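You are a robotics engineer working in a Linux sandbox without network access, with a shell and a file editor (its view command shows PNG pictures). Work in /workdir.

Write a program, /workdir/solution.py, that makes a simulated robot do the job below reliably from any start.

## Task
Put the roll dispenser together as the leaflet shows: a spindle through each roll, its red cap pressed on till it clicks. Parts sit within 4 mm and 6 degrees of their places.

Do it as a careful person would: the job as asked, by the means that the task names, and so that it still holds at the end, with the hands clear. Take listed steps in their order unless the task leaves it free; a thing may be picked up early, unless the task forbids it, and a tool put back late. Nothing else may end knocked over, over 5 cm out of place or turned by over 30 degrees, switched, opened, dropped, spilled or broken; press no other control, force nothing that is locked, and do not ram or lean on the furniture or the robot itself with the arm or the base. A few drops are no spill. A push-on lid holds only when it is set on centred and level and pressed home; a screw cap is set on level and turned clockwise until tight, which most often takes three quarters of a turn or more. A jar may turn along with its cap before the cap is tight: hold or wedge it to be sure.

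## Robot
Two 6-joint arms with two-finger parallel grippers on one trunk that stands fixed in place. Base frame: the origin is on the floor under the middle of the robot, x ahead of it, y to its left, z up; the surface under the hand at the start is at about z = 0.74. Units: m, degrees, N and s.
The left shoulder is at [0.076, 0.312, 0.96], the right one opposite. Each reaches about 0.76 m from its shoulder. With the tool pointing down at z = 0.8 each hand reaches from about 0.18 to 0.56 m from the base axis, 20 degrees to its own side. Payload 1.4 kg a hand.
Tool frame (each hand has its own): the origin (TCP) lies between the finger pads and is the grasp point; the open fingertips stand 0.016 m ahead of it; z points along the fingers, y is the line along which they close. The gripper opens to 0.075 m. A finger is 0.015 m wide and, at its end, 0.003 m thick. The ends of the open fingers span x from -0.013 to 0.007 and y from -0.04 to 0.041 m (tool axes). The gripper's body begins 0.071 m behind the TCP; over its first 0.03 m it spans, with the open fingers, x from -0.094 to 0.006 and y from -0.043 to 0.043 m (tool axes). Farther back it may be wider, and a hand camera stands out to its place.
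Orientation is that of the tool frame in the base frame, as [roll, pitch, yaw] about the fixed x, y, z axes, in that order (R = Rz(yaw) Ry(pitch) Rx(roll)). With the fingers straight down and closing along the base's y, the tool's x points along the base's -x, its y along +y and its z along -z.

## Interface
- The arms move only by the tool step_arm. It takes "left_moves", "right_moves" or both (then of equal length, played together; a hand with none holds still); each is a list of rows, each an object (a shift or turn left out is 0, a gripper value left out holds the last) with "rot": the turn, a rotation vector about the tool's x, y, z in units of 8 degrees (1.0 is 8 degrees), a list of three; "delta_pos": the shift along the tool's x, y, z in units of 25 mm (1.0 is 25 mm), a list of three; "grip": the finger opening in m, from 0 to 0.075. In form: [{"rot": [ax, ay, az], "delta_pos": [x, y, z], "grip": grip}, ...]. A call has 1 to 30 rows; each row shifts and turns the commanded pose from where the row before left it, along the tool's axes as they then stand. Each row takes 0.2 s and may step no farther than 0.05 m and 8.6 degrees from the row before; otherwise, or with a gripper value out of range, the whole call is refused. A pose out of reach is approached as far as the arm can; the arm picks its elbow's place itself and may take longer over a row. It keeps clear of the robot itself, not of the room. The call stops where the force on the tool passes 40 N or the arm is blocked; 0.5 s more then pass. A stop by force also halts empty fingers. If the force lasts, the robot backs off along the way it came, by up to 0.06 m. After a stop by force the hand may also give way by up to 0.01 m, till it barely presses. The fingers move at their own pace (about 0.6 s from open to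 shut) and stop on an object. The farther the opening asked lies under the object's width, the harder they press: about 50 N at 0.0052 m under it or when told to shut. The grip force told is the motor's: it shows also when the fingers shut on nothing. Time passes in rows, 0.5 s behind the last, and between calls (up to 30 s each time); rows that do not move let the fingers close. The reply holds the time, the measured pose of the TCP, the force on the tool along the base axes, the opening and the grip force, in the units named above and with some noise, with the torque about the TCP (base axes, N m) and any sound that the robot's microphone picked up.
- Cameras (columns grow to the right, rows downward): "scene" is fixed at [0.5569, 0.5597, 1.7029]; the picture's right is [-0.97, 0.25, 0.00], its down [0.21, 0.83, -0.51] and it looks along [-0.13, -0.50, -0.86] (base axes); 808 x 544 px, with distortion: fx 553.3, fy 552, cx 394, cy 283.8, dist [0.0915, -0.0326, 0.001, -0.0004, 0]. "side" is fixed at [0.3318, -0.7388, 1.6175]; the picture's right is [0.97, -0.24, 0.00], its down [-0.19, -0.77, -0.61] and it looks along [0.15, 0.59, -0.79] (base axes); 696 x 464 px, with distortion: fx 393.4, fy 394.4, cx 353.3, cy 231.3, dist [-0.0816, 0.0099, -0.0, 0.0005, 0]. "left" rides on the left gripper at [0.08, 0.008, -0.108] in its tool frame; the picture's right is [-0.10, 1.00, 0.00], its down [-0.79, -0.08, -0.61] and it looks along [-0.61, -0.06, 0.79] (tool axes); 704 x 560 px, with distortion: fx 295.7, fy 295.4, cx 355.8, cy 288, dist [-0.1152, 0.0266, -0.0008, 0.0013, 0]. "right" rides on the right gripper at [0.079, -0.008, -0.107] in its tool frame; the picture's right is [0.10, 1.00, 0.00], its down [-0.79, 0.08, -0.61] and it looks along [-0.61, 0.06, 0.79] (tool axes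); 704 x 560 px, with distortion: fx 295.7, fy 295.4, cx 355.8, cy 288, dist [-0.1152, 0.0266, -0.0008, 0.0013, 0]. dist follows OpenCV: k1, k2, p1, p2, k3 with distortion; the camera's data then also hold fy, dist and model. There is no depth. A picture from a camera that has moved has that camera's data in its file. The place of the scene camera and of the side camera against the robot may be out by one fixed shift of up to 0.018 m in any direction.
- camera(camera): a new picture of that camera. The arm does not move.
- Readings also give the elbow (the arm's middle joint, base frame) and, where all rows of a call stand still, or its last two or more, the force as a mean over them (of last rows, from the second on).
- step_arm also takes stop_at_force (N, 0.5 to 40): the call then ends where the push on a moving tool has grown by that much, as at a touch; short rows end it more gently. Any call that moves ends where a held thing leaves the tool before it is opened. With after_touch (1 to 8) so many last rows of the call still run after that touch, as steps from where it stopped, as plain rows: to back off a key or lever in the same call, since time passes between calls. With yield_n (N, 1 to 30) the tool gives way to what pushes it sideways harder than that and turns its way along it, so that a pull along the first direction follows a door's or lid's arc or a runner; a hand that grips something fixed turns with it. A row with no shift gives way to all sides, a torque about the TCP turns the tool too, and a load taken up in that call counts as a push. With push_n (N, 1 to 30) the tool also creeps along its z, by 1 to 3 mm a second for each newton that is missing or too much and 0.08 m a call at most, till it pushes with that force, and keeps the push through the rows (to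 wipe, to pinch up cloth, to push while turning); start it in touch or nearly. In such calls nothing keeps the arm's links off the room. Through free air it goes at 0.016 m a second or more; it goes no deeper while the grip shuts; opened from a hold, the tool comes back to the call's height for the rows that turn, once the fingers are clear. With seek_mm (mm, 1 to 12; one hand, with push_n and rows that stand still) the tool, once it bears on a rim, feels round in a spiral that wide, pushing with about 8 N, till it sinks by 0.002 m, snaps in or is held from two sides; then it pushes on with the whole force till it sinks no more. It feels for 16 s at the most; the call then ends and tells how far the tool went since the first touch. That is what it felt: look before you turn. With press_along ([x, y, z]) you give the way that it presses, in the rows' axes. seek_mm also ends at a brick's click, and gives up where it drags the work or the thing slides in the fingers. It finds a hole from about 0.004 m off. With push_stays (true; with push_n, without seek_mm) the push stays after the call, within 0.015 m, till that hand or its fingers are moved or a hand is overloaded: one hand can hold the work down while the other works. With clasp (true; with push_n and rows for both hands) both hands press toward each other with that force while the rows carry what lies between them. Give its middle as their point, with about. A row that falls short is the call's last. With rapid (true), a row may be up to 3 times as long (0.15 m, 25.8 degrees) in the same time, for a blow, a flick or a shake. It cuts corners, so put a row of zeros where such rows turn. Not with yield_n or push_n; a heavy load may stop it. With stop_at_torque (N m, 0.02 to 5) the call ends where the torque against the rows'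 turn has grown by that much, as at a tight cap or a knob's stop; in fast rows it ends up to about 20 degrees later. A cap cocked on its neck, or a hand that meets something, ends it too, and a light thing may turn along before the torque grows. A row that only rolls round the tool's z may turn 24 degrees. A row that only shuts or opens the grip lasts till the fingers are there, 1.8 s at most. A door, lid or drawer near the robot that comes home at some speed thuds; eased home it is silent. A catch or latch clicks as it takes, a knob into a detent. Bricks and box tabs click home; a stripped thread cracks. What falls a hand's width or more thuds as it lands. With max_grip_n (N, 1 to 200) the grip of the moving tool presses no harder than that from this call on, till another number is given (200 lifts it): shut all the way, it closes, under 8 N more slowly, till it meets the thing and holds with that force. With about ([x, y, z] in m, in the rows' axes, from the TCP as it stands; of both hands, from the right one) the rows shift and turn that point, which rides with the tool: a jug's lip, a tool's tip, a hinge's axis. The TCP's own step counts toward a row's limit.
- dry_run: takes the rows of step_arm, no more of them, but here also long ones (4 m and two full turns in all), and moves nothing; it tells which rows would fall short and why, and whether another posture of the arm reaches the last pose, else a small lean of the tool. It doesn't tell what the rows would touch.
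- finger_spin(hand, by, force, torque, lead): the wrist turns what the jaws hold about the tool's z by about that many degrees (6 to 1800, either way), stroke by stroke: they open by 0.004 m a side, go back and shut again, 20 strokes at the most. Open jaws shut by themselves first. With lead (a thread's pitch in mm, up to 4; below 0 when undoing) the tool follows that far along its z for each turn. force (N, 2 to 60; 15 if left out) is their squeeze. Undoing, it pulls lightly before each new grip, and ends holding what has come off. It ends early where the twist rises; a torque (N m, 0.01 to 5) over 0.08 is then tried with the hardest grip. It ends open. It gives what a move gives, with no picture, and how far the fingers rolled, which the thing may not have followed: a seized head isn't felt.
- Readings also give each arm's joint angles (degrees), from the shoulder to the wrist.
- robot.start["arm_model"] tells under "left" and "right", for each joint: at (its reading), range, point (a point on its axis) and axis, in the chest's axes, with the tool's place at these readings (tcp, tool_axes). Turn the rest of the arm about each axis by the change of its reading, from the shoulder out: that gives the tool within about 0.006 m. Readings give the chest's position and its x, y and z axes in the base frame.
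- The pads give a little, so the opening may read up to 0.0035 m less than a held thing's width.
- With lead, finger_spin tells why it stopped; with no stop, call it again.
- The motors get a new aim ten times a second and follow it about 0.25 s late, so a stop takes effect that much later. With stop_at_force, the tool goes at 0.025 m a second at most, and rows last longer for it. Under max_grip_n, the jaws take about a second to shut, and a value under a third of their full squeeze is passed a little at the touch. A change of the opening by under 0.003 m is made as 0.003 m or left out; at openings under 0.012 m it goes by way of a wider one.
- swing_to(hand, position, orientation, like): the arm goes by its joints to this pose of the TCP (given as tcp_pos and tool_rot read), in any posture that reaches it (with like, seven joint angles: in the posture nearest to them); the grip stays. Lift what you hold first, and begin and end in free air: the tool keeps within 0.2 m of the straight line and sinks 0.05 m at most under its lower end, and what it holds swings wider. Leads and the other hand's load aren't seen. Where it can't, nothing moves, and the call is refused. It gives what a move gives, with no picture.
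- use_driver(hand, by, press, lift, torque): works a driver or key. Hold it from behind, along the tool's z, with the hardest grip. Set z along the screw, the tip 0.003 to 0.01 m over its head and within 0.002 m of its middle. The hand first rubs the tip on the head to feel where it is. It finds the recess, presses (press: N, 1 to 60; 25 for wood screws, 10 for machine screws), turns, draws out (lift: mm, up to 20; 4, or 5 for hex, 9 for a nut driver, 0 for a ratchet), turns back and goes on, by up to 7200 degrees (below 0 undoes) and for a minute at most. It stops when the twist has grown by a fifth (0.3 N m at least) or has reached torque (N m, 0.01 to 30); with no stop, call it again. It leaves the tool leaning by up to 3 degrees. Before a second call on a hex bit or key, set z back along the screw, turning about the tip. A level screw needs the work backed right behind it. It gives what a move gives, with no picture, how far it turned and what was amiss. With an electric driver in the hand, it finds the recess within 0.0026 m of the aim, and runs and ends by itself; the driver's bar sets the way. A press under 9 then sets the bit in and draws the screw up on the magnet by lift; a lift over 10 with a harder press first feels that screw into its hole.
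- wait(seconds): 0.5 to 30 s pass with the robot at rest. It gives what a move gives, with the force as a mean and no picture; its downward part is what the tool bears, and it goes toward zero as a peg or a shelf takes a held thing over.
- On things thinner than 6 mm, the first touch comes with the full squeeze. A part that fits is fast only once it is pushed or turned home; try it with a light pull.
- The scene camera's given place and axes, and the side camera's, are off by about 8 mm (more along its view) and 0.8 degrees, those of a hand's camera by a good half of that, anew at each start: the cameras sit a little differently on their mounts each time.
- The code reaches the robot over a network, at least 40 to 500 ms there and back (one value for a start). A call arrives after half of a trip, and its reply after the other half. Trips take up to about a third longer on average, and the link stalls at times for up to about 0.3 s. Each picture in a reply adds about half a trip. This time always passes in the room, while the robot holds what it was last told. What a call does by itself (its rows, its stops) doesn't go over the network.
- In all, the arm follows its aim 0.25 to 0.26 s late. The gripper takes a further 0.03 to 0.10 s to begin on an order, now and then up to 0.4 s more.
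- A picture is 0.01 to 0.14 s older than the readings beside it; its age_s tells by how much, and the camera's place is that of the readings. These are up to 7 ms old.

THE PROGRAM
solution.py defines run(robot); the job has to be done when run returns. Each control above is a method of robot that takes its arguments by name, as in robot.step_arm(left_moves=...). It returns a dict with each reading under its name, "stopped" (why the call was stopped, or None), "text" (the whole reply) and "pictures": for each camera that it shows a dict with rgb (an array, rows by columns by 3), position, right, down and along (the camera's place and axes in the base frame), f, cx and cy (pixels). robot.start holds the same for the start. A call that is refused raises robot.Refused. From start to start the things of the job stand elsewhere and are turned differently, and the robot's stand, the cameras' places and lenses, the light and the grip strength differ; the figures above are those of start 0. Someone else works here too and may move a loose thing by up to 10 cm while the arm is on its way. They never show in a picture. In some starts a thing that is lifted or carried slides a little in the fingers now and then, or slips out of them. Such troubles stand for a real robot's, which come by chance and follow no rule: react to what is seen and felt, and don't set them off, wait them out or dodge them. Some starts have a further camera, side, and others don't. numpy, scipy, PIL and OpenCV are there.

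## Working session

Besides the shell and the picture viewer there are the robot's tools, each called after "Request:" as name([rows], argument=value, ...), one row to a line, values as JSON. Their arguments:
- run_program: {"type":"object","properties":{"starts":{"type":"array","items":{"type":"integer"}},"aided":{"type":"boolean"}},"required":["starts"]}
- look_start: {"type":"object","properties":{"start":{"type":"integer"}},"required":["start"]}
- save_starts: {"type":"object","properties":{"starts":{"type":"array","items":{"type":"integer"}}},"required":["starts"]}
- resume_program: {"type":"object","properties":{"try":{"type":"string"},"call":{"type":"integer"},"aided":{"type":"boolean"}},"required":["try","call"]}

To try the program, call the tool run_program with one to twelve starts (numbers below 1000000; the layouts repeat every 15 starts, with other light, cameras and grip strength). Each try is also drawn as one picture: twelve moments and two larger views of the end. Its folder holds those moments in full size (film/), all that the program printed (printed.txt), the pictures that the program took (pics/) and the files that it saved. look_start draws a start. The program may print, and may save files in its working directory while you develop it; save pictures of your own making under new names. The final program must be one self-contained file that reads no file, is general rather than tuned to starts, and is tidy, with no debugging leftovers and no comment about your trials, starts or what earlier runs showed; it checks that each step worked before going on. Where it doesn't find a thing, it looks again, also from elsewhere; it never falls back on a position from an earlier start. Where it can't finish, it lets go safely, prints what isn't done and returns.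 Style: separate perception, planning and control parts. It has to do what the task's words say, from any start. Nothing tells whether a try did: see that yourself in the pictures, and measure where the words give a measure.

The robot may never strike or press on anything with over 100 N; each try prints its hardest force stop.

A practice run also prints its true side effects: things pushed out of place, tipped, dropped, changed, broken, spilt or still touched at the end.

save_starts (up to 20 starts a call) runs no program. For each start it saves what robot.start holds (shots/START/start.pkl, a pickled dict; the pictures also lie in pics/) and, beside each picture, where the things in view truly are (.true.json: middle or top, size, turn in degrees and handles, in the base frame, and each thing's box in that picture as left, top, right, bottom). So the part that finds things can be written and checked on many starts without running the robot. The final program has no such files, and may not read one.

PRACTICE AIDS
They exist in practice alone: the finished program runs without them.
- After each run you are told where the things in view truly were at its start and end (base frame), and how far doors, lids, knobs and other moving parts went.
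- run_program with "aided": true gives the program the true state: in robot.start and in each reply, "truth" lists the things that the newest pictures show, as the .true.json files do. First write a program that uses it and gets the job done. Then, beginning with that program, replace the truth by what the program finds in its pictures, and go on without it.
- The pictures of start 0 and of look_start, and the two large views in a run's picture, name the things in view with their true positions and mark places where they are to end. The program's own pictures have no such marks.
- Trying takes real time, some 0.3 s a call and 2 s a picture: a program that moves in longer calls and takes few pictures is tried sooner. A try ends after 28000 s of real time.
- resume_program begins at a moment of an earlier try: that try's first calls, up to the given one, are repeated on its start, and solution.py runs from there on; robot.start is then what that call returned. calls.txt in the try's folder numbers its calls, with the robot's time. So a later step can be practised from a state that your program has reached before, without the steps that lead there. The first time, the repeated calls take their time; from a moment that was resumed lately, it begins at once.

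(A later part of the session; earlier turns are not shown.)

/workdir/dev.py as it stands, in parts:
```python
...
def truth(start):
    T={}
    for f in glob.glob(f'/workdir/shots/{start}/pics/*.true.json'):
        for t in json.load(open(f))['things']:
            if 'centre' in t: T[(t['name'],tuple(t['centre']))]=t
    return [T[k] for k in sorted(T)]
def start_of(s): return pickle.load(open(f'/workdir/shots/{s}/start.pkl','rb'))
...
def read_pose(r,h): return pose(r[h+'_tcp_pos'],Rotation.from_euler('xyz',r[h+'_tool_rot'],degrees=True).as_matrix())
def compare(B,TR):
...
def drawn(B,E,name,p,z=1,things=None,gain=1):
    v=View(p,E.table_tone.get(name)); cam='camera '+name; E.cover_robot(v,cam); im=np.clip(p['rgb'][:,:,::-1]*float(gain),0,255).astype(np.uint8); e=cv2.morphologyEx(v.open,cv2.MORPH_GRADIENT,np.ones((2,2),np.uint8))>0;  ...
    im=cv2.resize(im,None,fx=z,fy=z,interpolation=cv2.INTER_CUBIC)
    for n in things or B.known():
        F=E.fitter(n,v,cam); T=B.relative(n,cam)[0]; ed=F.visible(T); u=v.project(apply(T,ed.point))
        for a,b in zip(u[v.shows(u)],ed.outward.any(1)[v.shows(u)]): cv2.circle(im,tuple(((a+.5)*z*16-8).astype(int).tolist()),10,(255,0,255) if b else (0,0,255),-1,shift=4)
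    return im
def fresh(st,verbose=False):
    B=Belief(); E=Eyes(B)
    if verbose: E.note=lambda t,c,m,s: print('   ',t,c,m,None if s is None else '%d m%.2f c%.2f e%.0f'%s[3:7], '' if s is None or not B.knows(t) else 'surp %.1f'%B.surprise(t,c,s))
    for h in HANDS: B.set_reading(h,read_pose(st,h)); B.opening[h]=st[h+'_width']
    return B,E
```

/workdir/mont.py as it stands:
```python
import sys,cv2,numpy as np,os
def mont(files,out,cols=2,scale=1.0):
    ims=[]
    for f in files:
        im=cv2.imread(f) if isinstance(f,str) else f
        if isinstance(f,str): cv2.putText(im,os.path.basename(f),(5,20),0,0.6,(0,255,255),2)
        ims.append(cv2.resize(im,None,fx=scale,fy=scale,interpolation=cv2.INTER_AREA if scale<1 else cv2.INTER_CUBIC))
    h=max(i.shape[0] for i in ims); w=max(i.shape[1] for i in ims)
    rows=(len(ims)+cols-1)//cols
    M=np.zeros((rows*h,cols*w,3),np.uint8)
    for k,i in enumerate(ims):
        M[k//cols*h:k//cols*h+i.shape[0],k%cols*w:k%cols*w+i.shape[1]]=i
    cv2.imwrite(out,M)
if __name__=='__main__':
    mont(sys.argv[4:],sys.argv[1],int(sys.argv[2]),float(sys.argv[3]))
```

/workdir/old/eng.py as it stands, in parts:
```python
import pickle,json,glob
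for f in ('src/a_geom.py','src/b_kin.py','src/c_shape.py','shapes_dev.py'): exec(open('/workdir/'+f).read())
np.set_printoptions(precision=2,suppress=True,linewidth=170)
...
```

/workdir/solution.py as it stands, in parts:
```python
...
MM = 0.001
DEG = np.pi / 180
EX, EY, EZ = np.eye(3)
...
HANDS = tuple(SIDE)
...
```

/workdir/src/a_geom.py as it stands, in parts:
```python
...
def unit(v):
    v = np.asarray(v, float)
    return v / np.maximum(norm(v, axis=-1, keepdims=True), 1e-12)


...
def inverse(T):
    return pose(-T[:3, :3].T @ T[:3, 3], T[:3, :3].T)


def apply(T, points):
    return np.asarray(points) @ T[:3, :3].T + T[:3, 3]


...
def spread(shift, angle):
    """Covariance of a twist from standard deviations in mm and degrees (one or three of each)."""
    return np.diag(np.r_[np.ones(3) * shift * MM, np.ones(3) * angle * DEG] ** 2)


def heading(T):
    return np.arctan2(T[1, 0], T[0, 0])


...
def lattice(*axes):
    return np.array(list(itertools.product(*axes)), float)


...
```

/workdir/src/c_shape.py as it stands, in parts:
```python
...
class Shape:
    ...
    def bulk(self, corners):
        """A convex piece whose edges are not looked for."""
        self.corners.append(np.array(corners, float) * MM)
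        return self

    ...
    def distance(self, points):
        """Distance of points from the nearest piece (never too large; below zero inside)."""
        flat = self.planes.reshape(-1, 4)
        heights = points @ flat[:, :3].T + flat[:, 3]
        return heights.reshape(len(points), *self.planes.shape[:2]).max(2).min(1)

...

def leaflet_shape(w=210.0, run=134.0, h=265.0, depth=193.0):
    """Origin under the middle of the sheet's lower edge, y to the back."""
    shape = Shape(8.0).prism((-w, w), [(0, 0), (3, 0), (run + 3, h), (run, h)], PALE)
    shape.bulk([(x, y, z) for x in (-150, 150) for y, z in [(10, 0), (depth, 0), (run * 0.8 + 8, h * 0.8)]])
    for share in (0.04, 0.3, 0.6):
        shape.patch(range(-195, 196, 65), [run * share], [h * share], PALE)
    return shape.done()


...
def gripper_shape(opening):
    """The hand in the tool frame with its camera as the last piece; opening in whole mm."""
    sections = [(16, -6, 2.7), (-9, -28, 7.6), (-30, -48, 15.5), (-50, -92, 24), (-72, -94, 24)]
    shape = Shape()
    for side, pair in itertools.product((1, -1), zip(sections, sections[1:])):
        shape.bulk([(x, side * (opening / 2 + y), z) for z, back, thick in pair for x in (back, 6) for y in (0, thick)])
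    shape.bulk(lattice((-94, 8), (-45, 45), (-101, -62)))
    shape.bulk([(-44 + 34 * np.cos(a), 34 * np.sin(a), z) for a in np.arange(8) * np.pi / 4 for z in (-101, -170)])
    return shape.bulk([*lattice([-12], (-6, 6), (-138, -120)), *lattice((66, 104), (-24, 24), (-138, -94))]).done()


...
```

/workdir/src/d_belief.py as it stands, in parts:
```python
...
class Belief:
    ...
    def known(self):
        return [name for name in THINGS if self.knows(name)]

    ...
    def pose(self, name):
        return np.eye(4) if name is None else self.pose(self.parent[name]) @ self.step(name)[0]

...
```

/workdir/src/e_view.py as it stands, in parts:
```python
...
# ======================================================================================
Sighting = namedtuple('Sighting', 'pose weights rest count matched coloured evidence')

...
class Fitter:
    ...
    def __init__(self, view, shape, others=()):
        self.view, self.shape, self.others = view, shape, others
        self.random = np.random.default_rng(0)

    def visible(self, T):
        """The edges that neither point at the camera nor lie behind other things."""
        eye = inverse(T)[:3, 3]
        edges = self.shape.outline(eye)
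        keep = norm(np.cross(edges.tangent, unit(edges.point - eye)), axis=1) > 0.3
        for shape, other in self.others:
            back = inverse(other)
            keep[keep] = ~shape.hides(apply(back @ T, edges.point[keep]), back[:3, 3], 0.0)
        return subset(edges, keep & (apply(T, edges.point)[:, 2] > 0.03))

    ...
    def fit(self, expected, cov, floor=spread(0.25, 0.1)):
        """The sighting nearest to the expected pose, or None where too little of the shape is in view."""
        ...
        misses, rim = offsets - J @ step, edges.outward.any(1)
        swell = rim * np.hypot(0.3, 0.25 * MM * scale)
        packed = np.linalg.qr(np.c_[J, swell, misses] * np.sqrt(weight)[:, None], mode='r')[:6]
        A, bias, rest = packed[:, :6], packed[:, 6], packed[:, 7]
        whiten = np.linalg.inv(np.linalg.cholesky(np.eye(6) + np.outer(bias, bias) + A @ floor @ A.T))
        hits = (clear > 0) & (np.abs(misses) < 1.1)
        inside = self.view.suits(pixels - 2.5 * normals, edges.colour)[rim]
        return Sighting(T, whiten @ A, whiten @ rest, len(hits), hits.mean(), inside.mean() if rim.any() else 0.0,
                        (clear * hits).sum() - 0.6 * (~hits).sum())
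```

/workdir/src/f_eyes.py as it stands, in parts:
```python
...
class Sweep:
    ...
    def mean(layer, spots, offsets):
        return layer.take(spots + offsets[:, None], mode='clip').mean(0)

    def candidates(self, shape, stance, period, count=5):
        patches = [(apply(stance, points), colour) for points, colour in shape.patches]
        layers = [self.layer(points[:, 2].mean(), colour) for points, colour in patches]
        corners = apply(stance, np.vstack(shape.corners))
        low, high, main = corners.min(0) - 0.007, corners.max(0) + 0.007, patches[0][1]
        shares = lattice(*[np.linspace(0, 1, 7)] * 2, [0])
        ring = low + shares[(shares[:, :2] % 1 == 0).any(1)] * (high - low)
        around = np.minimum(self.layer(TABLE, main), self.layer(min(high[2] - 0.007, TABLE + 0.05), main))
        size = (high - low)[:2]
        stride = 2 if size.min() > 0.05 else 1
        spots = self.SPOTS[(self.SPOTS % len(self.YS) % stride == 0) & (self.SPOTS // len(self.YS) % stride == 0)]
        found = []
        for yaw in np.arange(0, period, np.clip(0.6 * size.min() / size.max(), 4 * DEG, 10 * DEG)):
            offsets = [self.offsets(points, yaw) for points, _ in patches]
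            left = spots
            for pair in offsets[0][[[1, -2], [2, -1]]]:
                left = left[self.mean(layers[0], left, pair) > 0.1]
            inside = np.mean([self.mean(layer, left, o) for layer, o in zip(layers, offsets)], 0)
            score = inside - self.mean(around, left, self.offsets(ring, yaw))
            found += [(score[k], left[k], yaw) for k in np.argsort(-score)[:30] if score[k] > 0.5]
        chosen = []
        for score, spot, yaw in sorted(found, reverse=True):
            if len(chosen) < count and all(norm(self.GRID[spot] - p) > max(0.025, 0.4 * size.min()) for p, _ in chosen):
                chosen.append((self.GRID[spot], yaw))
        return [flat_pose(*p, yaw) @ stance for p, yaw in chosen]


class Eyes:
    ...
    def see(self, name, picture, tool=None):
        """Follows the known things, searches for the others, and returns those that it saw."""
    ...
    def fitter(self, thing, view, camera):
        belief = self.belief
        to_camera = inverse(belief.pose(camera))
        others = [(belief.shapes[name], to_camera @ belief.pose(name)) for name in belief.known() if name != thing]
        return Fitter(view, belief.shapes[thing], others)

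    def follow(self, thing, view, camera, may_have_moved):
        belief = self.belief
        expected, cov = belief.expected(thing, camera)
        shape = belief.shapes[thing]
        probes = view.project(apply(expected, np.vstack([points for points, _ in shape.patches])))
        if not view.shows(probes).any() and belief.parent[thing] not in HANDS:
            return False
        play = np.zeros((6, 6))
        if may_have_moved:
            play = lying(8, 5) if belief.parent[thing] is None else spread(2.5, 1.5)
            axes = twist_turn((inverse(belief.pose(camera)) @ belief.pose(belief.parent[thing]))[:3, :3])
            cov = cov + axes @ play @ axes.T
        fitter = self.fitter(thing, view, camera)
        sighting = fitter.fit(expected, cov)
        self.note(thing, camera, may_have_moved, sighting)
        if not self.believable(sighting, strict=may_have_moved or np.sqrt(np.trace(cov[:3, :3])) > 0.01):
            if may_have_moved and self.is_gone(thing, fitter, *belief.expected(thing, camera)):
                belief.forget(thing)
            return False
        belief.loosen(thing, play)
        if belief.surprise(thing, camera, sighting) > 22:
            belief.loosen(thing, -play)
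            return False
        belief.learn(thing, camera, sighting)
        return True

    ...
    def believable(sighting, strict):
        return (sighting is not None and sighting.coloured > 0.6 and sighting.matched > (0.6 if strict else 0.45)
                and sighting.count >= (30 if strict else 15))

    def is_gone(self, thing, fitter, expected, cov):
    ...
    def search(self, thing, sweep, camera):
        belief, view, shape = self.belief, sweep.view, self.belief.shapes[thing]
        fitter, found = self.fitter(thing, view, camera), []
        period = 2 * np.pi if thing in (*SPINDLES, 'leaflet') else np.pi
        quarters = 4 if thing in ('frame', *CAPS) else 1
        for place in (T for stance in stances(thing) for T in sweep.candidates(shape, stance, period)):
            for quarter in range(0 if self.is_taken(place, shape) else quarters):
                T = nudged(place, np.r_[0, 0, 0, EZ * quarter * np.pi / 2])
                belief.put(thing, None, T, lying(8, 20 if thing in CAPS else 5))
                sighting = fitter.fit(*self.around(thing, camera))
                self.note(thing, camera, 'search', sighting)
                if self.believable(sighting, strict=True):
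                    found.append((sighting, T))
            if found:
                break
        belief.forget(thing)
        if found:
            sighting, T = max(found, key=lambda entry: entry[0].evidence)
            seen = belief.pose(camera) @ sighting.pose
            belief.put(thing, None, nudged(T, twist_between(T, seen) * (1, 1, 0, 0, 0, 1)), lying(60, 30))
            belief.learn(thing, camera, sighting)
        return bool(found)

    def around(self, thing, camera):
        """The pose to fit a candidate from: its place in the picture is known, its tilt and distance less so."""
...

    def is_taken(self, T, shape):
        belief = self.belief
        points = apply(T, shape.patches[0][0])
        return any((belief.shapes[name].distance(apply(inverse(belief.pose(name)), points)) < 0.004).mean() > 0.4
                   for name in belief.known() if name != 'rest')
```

View /workdir/v/a.png

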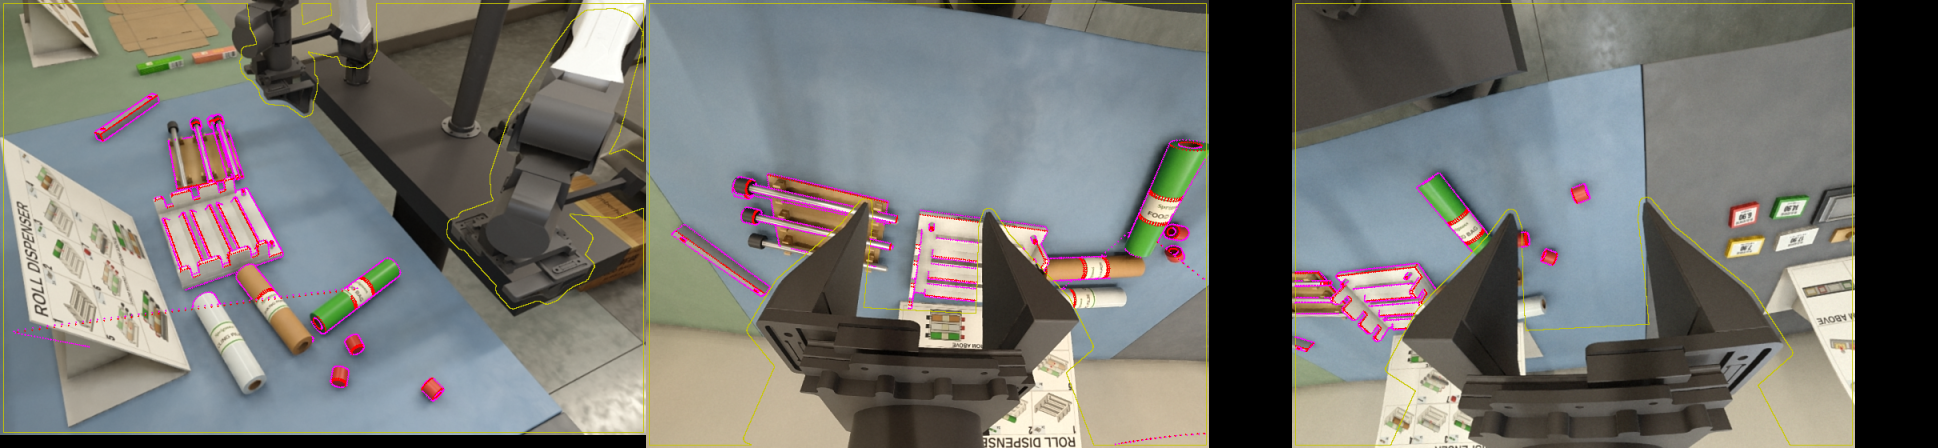

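```bash
cd /workdir; cat > t2.py <<'E'
exec(open('dev.py').read())
def ray(p,u):
    K=np.array([[p['f'],0,p['cx']],[0,p['fy'],p['cy']],[0,0,1]]); return np.r_[cv2.undistortPoints(np.array([[u]],float),K,np.array(p['dist']))[0,0],1]
for s,pts in ((3,[(261,311),(398,186),(150,168),(179,277)]),(1,[(199,338),(249,198),(36,212),(86,338)]),(0,[(256,370),(218,195),(101,335),(146,404)]),(2,[(237,463),(162,296),(37,402),(58,532)])):
    st=start_of(s); B,E=fresh(st); p=st['pictures']['scene']; E.see('scene',p); C=B.pose('camera scene'); o=C[:3,3]; d=[C[:3,:3]@ray(p,u) for u in pts]
    a,b,c=[o+x*(TABLE-o[2])/x[2] for x in (d[0],d[1],d[3])]; ex=unit(b-a); top=o+d[2]*((a-o)@ex)/(d[2]@ex); L=pose(a,np.c_[ex,np.cross(EZ,ex),EZ])
    print(s,(a+b)/2,heading(L)/DEG,norm(b-a),apply(inverse(L),top)/MM,apply(inverse(L),c)/MM)
E
python3 t2.py
```

```text
3 [0.72 0.09 0.74] -98.50654549931352 0.45257453974250683 [  0.   182.05 244.97] [-27.7  189.64   0.  ]
1 [0.69 0.23 0.74] -93.42972084970262 0.42715271071681277 [  0.   151.26 267.22] [  0.32 189.97   0.  ]
0 [ 0.72 -0.08  0.74] -86.36807847488748 0.4283856251969599 [  0.   154.44 258.63] [ -1.71 191.84   0.  ]
2 [0.7  0.05 0.74] -86.28688448262115 0.3653804799441298 [ -0.   150.8  267.82] [ 26.29 220.57   0.  ]
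```

```bash
cd /workdir; python3 - <<'E'
s=open('src/c_shape.py').read()
s=s.replace("def leaflet_shape(w=210.0, run=134.0, h=265.0, depth=193.0):","def leaflet_shape(w=210.0, run=150.0, h=265.0, depth=193.0):")
s=s.replace("[(0, 0), (3, 0), (run + 3, h), (run, h)]","[(0, 0), (1, 0), (run + 1, h), (run, h)]")
s=s.replace("shape.bulk([(x, y, z) for x in (-150, 150) for y, z in [(10, 0), (depth, 0), (run * 0.8 + 8, h * 0.8)]])","shape.bulk([(x, y, z) for x in (5 - w, w - 5) for y, z in [(10, 0), (depth, 0), (run * 0.8 + 8, h * 0.8)]])")
s=s.replace("    shape.bulk(lattice((-94, 8), (-45, 45), (-101, -62)))\n","    shape.bulk(lattice((-94, 8), (-45, 45), (-101, -72))).bulk(lattice((-10, 8), (-45, 45), (-72, -63)))\n")
open('src/c_shape.py','w').write(s)
s=open('src/e_view.py').read()
s=s.replace("'pose weights rest count matched coloured evidence'","'pose weights rest count matched coloured evidence share'")
s=s.replace("""                        (clear * hits).sum() - 0.6 * (~hits).sum())""","""                        (clear * hits).sum() - 0.6 * (~hits).sum(), len(hits) / self.whole)""")
s=s.replace("""        for shape, other in self.others:
            back = inverse(other)""","""        self.whole = keep.sum()
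        for shape, other in self.others:
            back = inverse(other)""")
s=s.replace("        self.random = np.random.default_rng(0)\n","        self.random, self.whole = np.random.default_rng(0), 1\n")
open('src/e_view.py','w').write(s)
s=open('src/f_eyes.py').read()
s=s.replace("sighting = fitter.fit(expected, cov)\n","sighting = fitter.fit(expected, cov, self.floor(thing))\n")
s=s.replace("sighting = fitter.fit(*self.around(thing, camera))","sighting = fitter.fit(*self.around(thing, camera), self.floor(thing))")
s=s.replace("""        return (sighting is not None and sighting.coloured > 0.6 and sighting.matched > (0.6 if strict else 0.45)
                and sighting.count >= (30 if strict else 15))
""","""        if sighting is None or sighting.coloured < 0.55:
            return False
        if strict:
            return sighting.matched > 0.64 and sighting.count >= 30 and sighting.share > 0.4
        return sighting.matched > 0.5 and sighting.count >= 20

    @staticmethod
    def floor(thing):
        \"\"\"The least error of a sighting; the leaflet's sheet is only roughly known.\"\"\"
        return spread(6, 1.5) if thing == 'leaflet' else spread(0.25, 0.1)
""")
s=s.replace("""                if self.believable(sighting, strict=True):
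                    found""","""                if self.believable(sighting, True) and not self.is_taken(belief.pose(camera) @ sighting.pose, shape):
                    found""")
s=s.replace("""        points = apply(T, shape.patches[0][0])
        return any((belief.shapes[name].distance(apply(inverse(belief.pose(name)), points)) < 0.004).mean() > 0.4
                   for name in belief.known() if name != 'rest')""","""        points = apply(T, shape.patches[0][0])
        return any((belief.shapes[name].distance(apply(inverse(belief.pose(name)), points)) < 0.006).mean() > 0.4
                   for name in belief.known() if name not in ('rest', thing))""")
s=s.replace("def is_taken(self, T, shape):\n        belief = self.belief","def is_taken(self, thing, T):\n        belief, shape = self.belief, self.belief.shapes[thing]")
s=s.replace("self.is_taken(place, shape)","self.is_taken(thing, place)").replace("self.is_taken(belief.pose(camera) @ sighting.pose, shape)","self.is_taken(thing, belief.pose(camera) @ sighting.pose)")
s=s.replace("    def candidates(self, shape, stance, period, count=5):","    def candidates(self, shape, stance, period, count=6):")
open('src/f_eyes.py','w').write(s)
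s=open('dev.py').read()
s=s.replace("'%d m%.2f c%.2f e%.0f'%s[3:7]","'%d m%.2f c%.2f e%.0f sh%.2f'%s[3:8]")
open('dev.py','w').write(s)
E
cat > t1.py <<'E'
exec(open('dev.py').read())
ims=[]
for s in map(int,sys.argv[2:]):
    st=start_of(s); B,E=fresh(st,sys.argv[1]=='v'); tt=[]
    for c in ('scene','side','right','left'):
        t=time.time(); seen=E.see(c,st['pictures'][c],read_pose(st,c) if c in HANDS else None); tt.append('%.1fs/%d'%(time.time()-t,len(seen)))
        if c in('scene','left'): print(s,compare(B,truth(s)),*(tt if c=='left' else []))
    ims.append(drawn(B,E,'scene',st['pictures']['scene']))
mont(ims,'v/a.png',3,.75)
E
python3 t1.py q 0 1 2 3 4 5 6 7 8 9 10 11 12 13 14
```

```text
0 frame:7/0 rest:12/0 green:12/0 white:12/-1 brown:8/-1 s1:11/0 s2:12/0 s3:233/-102 leaflet:- bar:14/0 c1:11/178 c2:11/-178 c3:10/177
0 frame:3/0 rest:4/0 green:4/0 white:3/0 brown:1/0 s1:5/0 s2:4/0 s3:225/-102 leaflet:(0.721 -0.065 -85) bar:6/0 c1:2/179 c2:2/-178 c3:3/178 7.2s/12 2.3s/10 1.2s/12 1.1s/6
1 frame:4/0 rest:4/0 green:8/0 white:4/0 brown:7/0 s1:0/0 s2:1/0 s3:1/0 leaflet:(0.689 0.234 -94) bar:3/0 c1:7/-178 c2:9/0 c3:8/0
1 frame:3/0 rest:2/0 green:6/0 white:3/0 brown:6/0 s1:3/0 s2:3/0 s3:4/0 leaflet:(0.688 0.232 -94) bar:2/0 c1:5/-178 c2:6/0 c3:5/0 8.9s/13 1.4s/11 2.1s/8 2.0s/9
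2 frame:22/0 rest:23/0 green:18/0 white:18/0 brown:19/0 s1:22/0 s2:22/0 s3:33/0 leaflet:- bar:25/0 c1:17/0 c2:17/0 c3:17/179
2 frame:10/0 rest:10/0 green:7/0 white:6/0 brown:7/0 s1:10/0 s2:10/0 s3:17/-2 leaflet:(0.699 0.033 -90) bar:10/0 c1:6/0 c2:7/0 c3:6/179 11.5s/12 3.7s/9 2.3s/11 1.8s/10
3 frame:- rest:8/0 green roll:- white:12/0 brown:12/0 s1:7/0 s2:6/0 s3:7/0 leaflet:- bar:10/0 c1:13/86 c2:12/-179 c3:12/178
3 frame:6/0 rest:5/0 green:7/0 white:8/0 brown:8/0 s1:5/0 s2:4/0 s3:5/0 leaflet:- bar:6/0 c1:9/87 c2:7/-179 c3:7/178 9.3s/10 2.9s/9 3.2s/4 2.5s/11
4 frame:13/0 rest:11/0 green:13/0 white roll:- brown roll:- s1:12/0 s2:12/0 s3:12/0 leaflet:- bar:10/0 c1:15/-174 c2:16/-174 cap 3:-
4 frame:4/0 rest:2/0 green:5/0 white:5/0 brown:5/0 s1:3/0 s2:3/0 s3:3/0 leaflet:- bar:3/0 c1:5/-176 c2:6/-176 c3:6/0 12.8s/9 2.9s/11 2.4s/10 1.9s/11
5 frame:14/0 rest:14/0 green:13/0 white:14/0 brown:14/0 s1:14/0 s2:14/0 s3:14/0 leaflet:(0.654 0.844 -90) bar:14/0 c1:12/-178 c2:14/-175 c3:12/178
5 frame:- rest:9/0 green:12/0 white:11/0 brown:11/0 s1:9/0 s2:10/0 s3:9/0 leaflet:(0.656 0.847 -90) bar:8/0 c1:11/-179 c2:13/-175 c3:10/-179 8.0s/13 3.0s/8 2.0s/10 2.1s/6
6 frame:14/0 rest:- green:16/0 white:31/0 brown roll:- s1:20/0 s2:11/0 s3:9/0 leaflet:- bar:10/0 c1:18/172 cap 2:- cap 3:-
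6 frame:10/0 rest:11/0 green:10/0 white:10/0 brown:10/0 s1:9/0 s2:10/0 s3:16/-2 leaflet:- bar:10/0 c1:9/177 c2:9/-76 c3:7/-64 11.6s/8 2.3s/10 4.1s/6 1.7s/11
7 frame:32/0 rest:26/-1 green roll:- white:40/-1 brown:38/-1 s1:26/-1 s2:25/-1 spindle 3:- leaflet:- bar:22/0 c1:41/-171 cap 2:- cap 3:-
7 frame:4/0 rest:3/0 green:5/0 white:7/0 brown:6/0 s1:3/0 s2:1/0 s3:2/0 leaflet:(0.722 -0.067 -80) bar:2/0 c1:7/-174 c2:6/-177 c3:6/178 8.8s/8 2.8s/13 1.5s/10 1.8s/5
8 frame:8/0 rest:- green:8/0 white:12/0 brown:8/0 s1:9/0 s2:9/0 s3:9/0 leaflet:(0.744 0.149 -78) bar:8/0 c1:9/-179 c2:8/177 c3:8/179
8 frame:3/0 rest:5/0 green:3/0 white:4/0 brown:2/0 s1:3/0 s2:4/0 s3:6/0 leaflet:(0.748 0.139 -78) bar:7/0 c1:2/-179 c2:2/-178 c3:2/-178 5.4s/12 1.2s/10 1.9s/6 1.4s/12
9 frame:- rest:40/0 green:24/0 white:25/0 brown:24/0 s1:27/0 s2:27/0 s3:212/-98 leaflet:- bar:27/1 c1:24/178 c2:24/0 cap 3:-
9 frame:7/0 rest:7/0 green:6/0 white:7/0 brown:6/0 s1:6/0 s2:7/0 s3:194/-98 leaflet:(0.709 0.052 -92) bar:9/0 c1:6/179 c2:5/0 c3:6/0 7.3s/10 2.7s/11 1.9s/6 1.2s/8
10 frame:31/0 rest:- green:29/0 white roll:- brown:31/0 s1:33/0 s2:33/0 s3:288/-91 leaflet:(0.602 -0.899 -91) bar:- c1:31/-178 c2:29/-178 c3:28/0
10 frame:6/0 rest:6/0 green:5/0 white:6/0 brown:5/0 s1:6/0 s2:6/0 s3:289/-92 leaflet:(0.635 -0.880 -90) bar:387/-87 c1:5/-179 c2:4/-177 c3:4/0 6.7s/10 1.8s/13 1.6s/8 2.3s/5
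11 frame:14/0 rest:11/0 green:15/0 white:54/0 brown:34/0 s1:8/-2 s2:12/0 s3:12/0 leaflet:(0.722 -0.228 -82) bar:11/0 c1:17/169 c2:16/178 c3:18/-172
11 frame:8/0 rest:12/0 green:7/0 white:35/0 brown:8/0 s1:15/-2 s2:11/0 s3:12/0 leaflet:(0.739 -0.241 -83) bar:14/0 c1:9/171 c2:8/179 c3:7/-178 8.9s/13 1.5s/13 1.2s/8 1.4s/9
12 frame:- rest:- green:25/0 white:27/-1 brown:24/-1 s1:40/0 spindle 2:- spindle 3:- leaflet:(0.761 -0.076 -95) bar:629/-30 c1:25/-1 c2:25/-86 c3:25/179
12 frame:- rest:33/1 green:17/0 white roll:- brown:16/1 s1:38/1 s2:54/1 s3:34/0 leaflet:(0.799 -0.053 -94) bar:653/-29 c1:30/0 c2:27/-174 c3:15/-179 10.9s/9 2.7s/11 3.9s/1 4.6s/9
13 frame:4/0 rest:4/0 green:2/0 white:4/0 brown:4/0 s1:4/0 s2:4/0 s3:3/0 leaflet:- bar:5/0 c1:1/0 c2:2/0 c3:2/0
13 frame:6/0 rest:9/0 green:4/0 white:4/0 brown:4/0 s1:9/0 s2:8/0 s3:8/0 leaflet:- bar:10/0 c1:2/0 c2:4/0 c3:4/0 7.2s/12 1.5s/10 2.3s/11 2.0s/10
14 frame:16/0 rest:14/0 green:17/0 white:19/0 brown:18/0 s1:13/0 s2:14/0 s3:14/0 leaflet:(0.715 -0.318 -90) bar:11/0 c1:21/175 c2:20/178 c3:18/177
14 frame:8/0 rest:7/0 green:9/0 white:10/0 brown:10/0 s1:7/0 s2:7/0 s3:8/0 leaflet:(0.716 -0.323 -89) bar:6/0 c1:10/179 c2:10/-179 c3:8/178 8.3s/13 1.1s/11 2.0s/12 1.8s/5
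```

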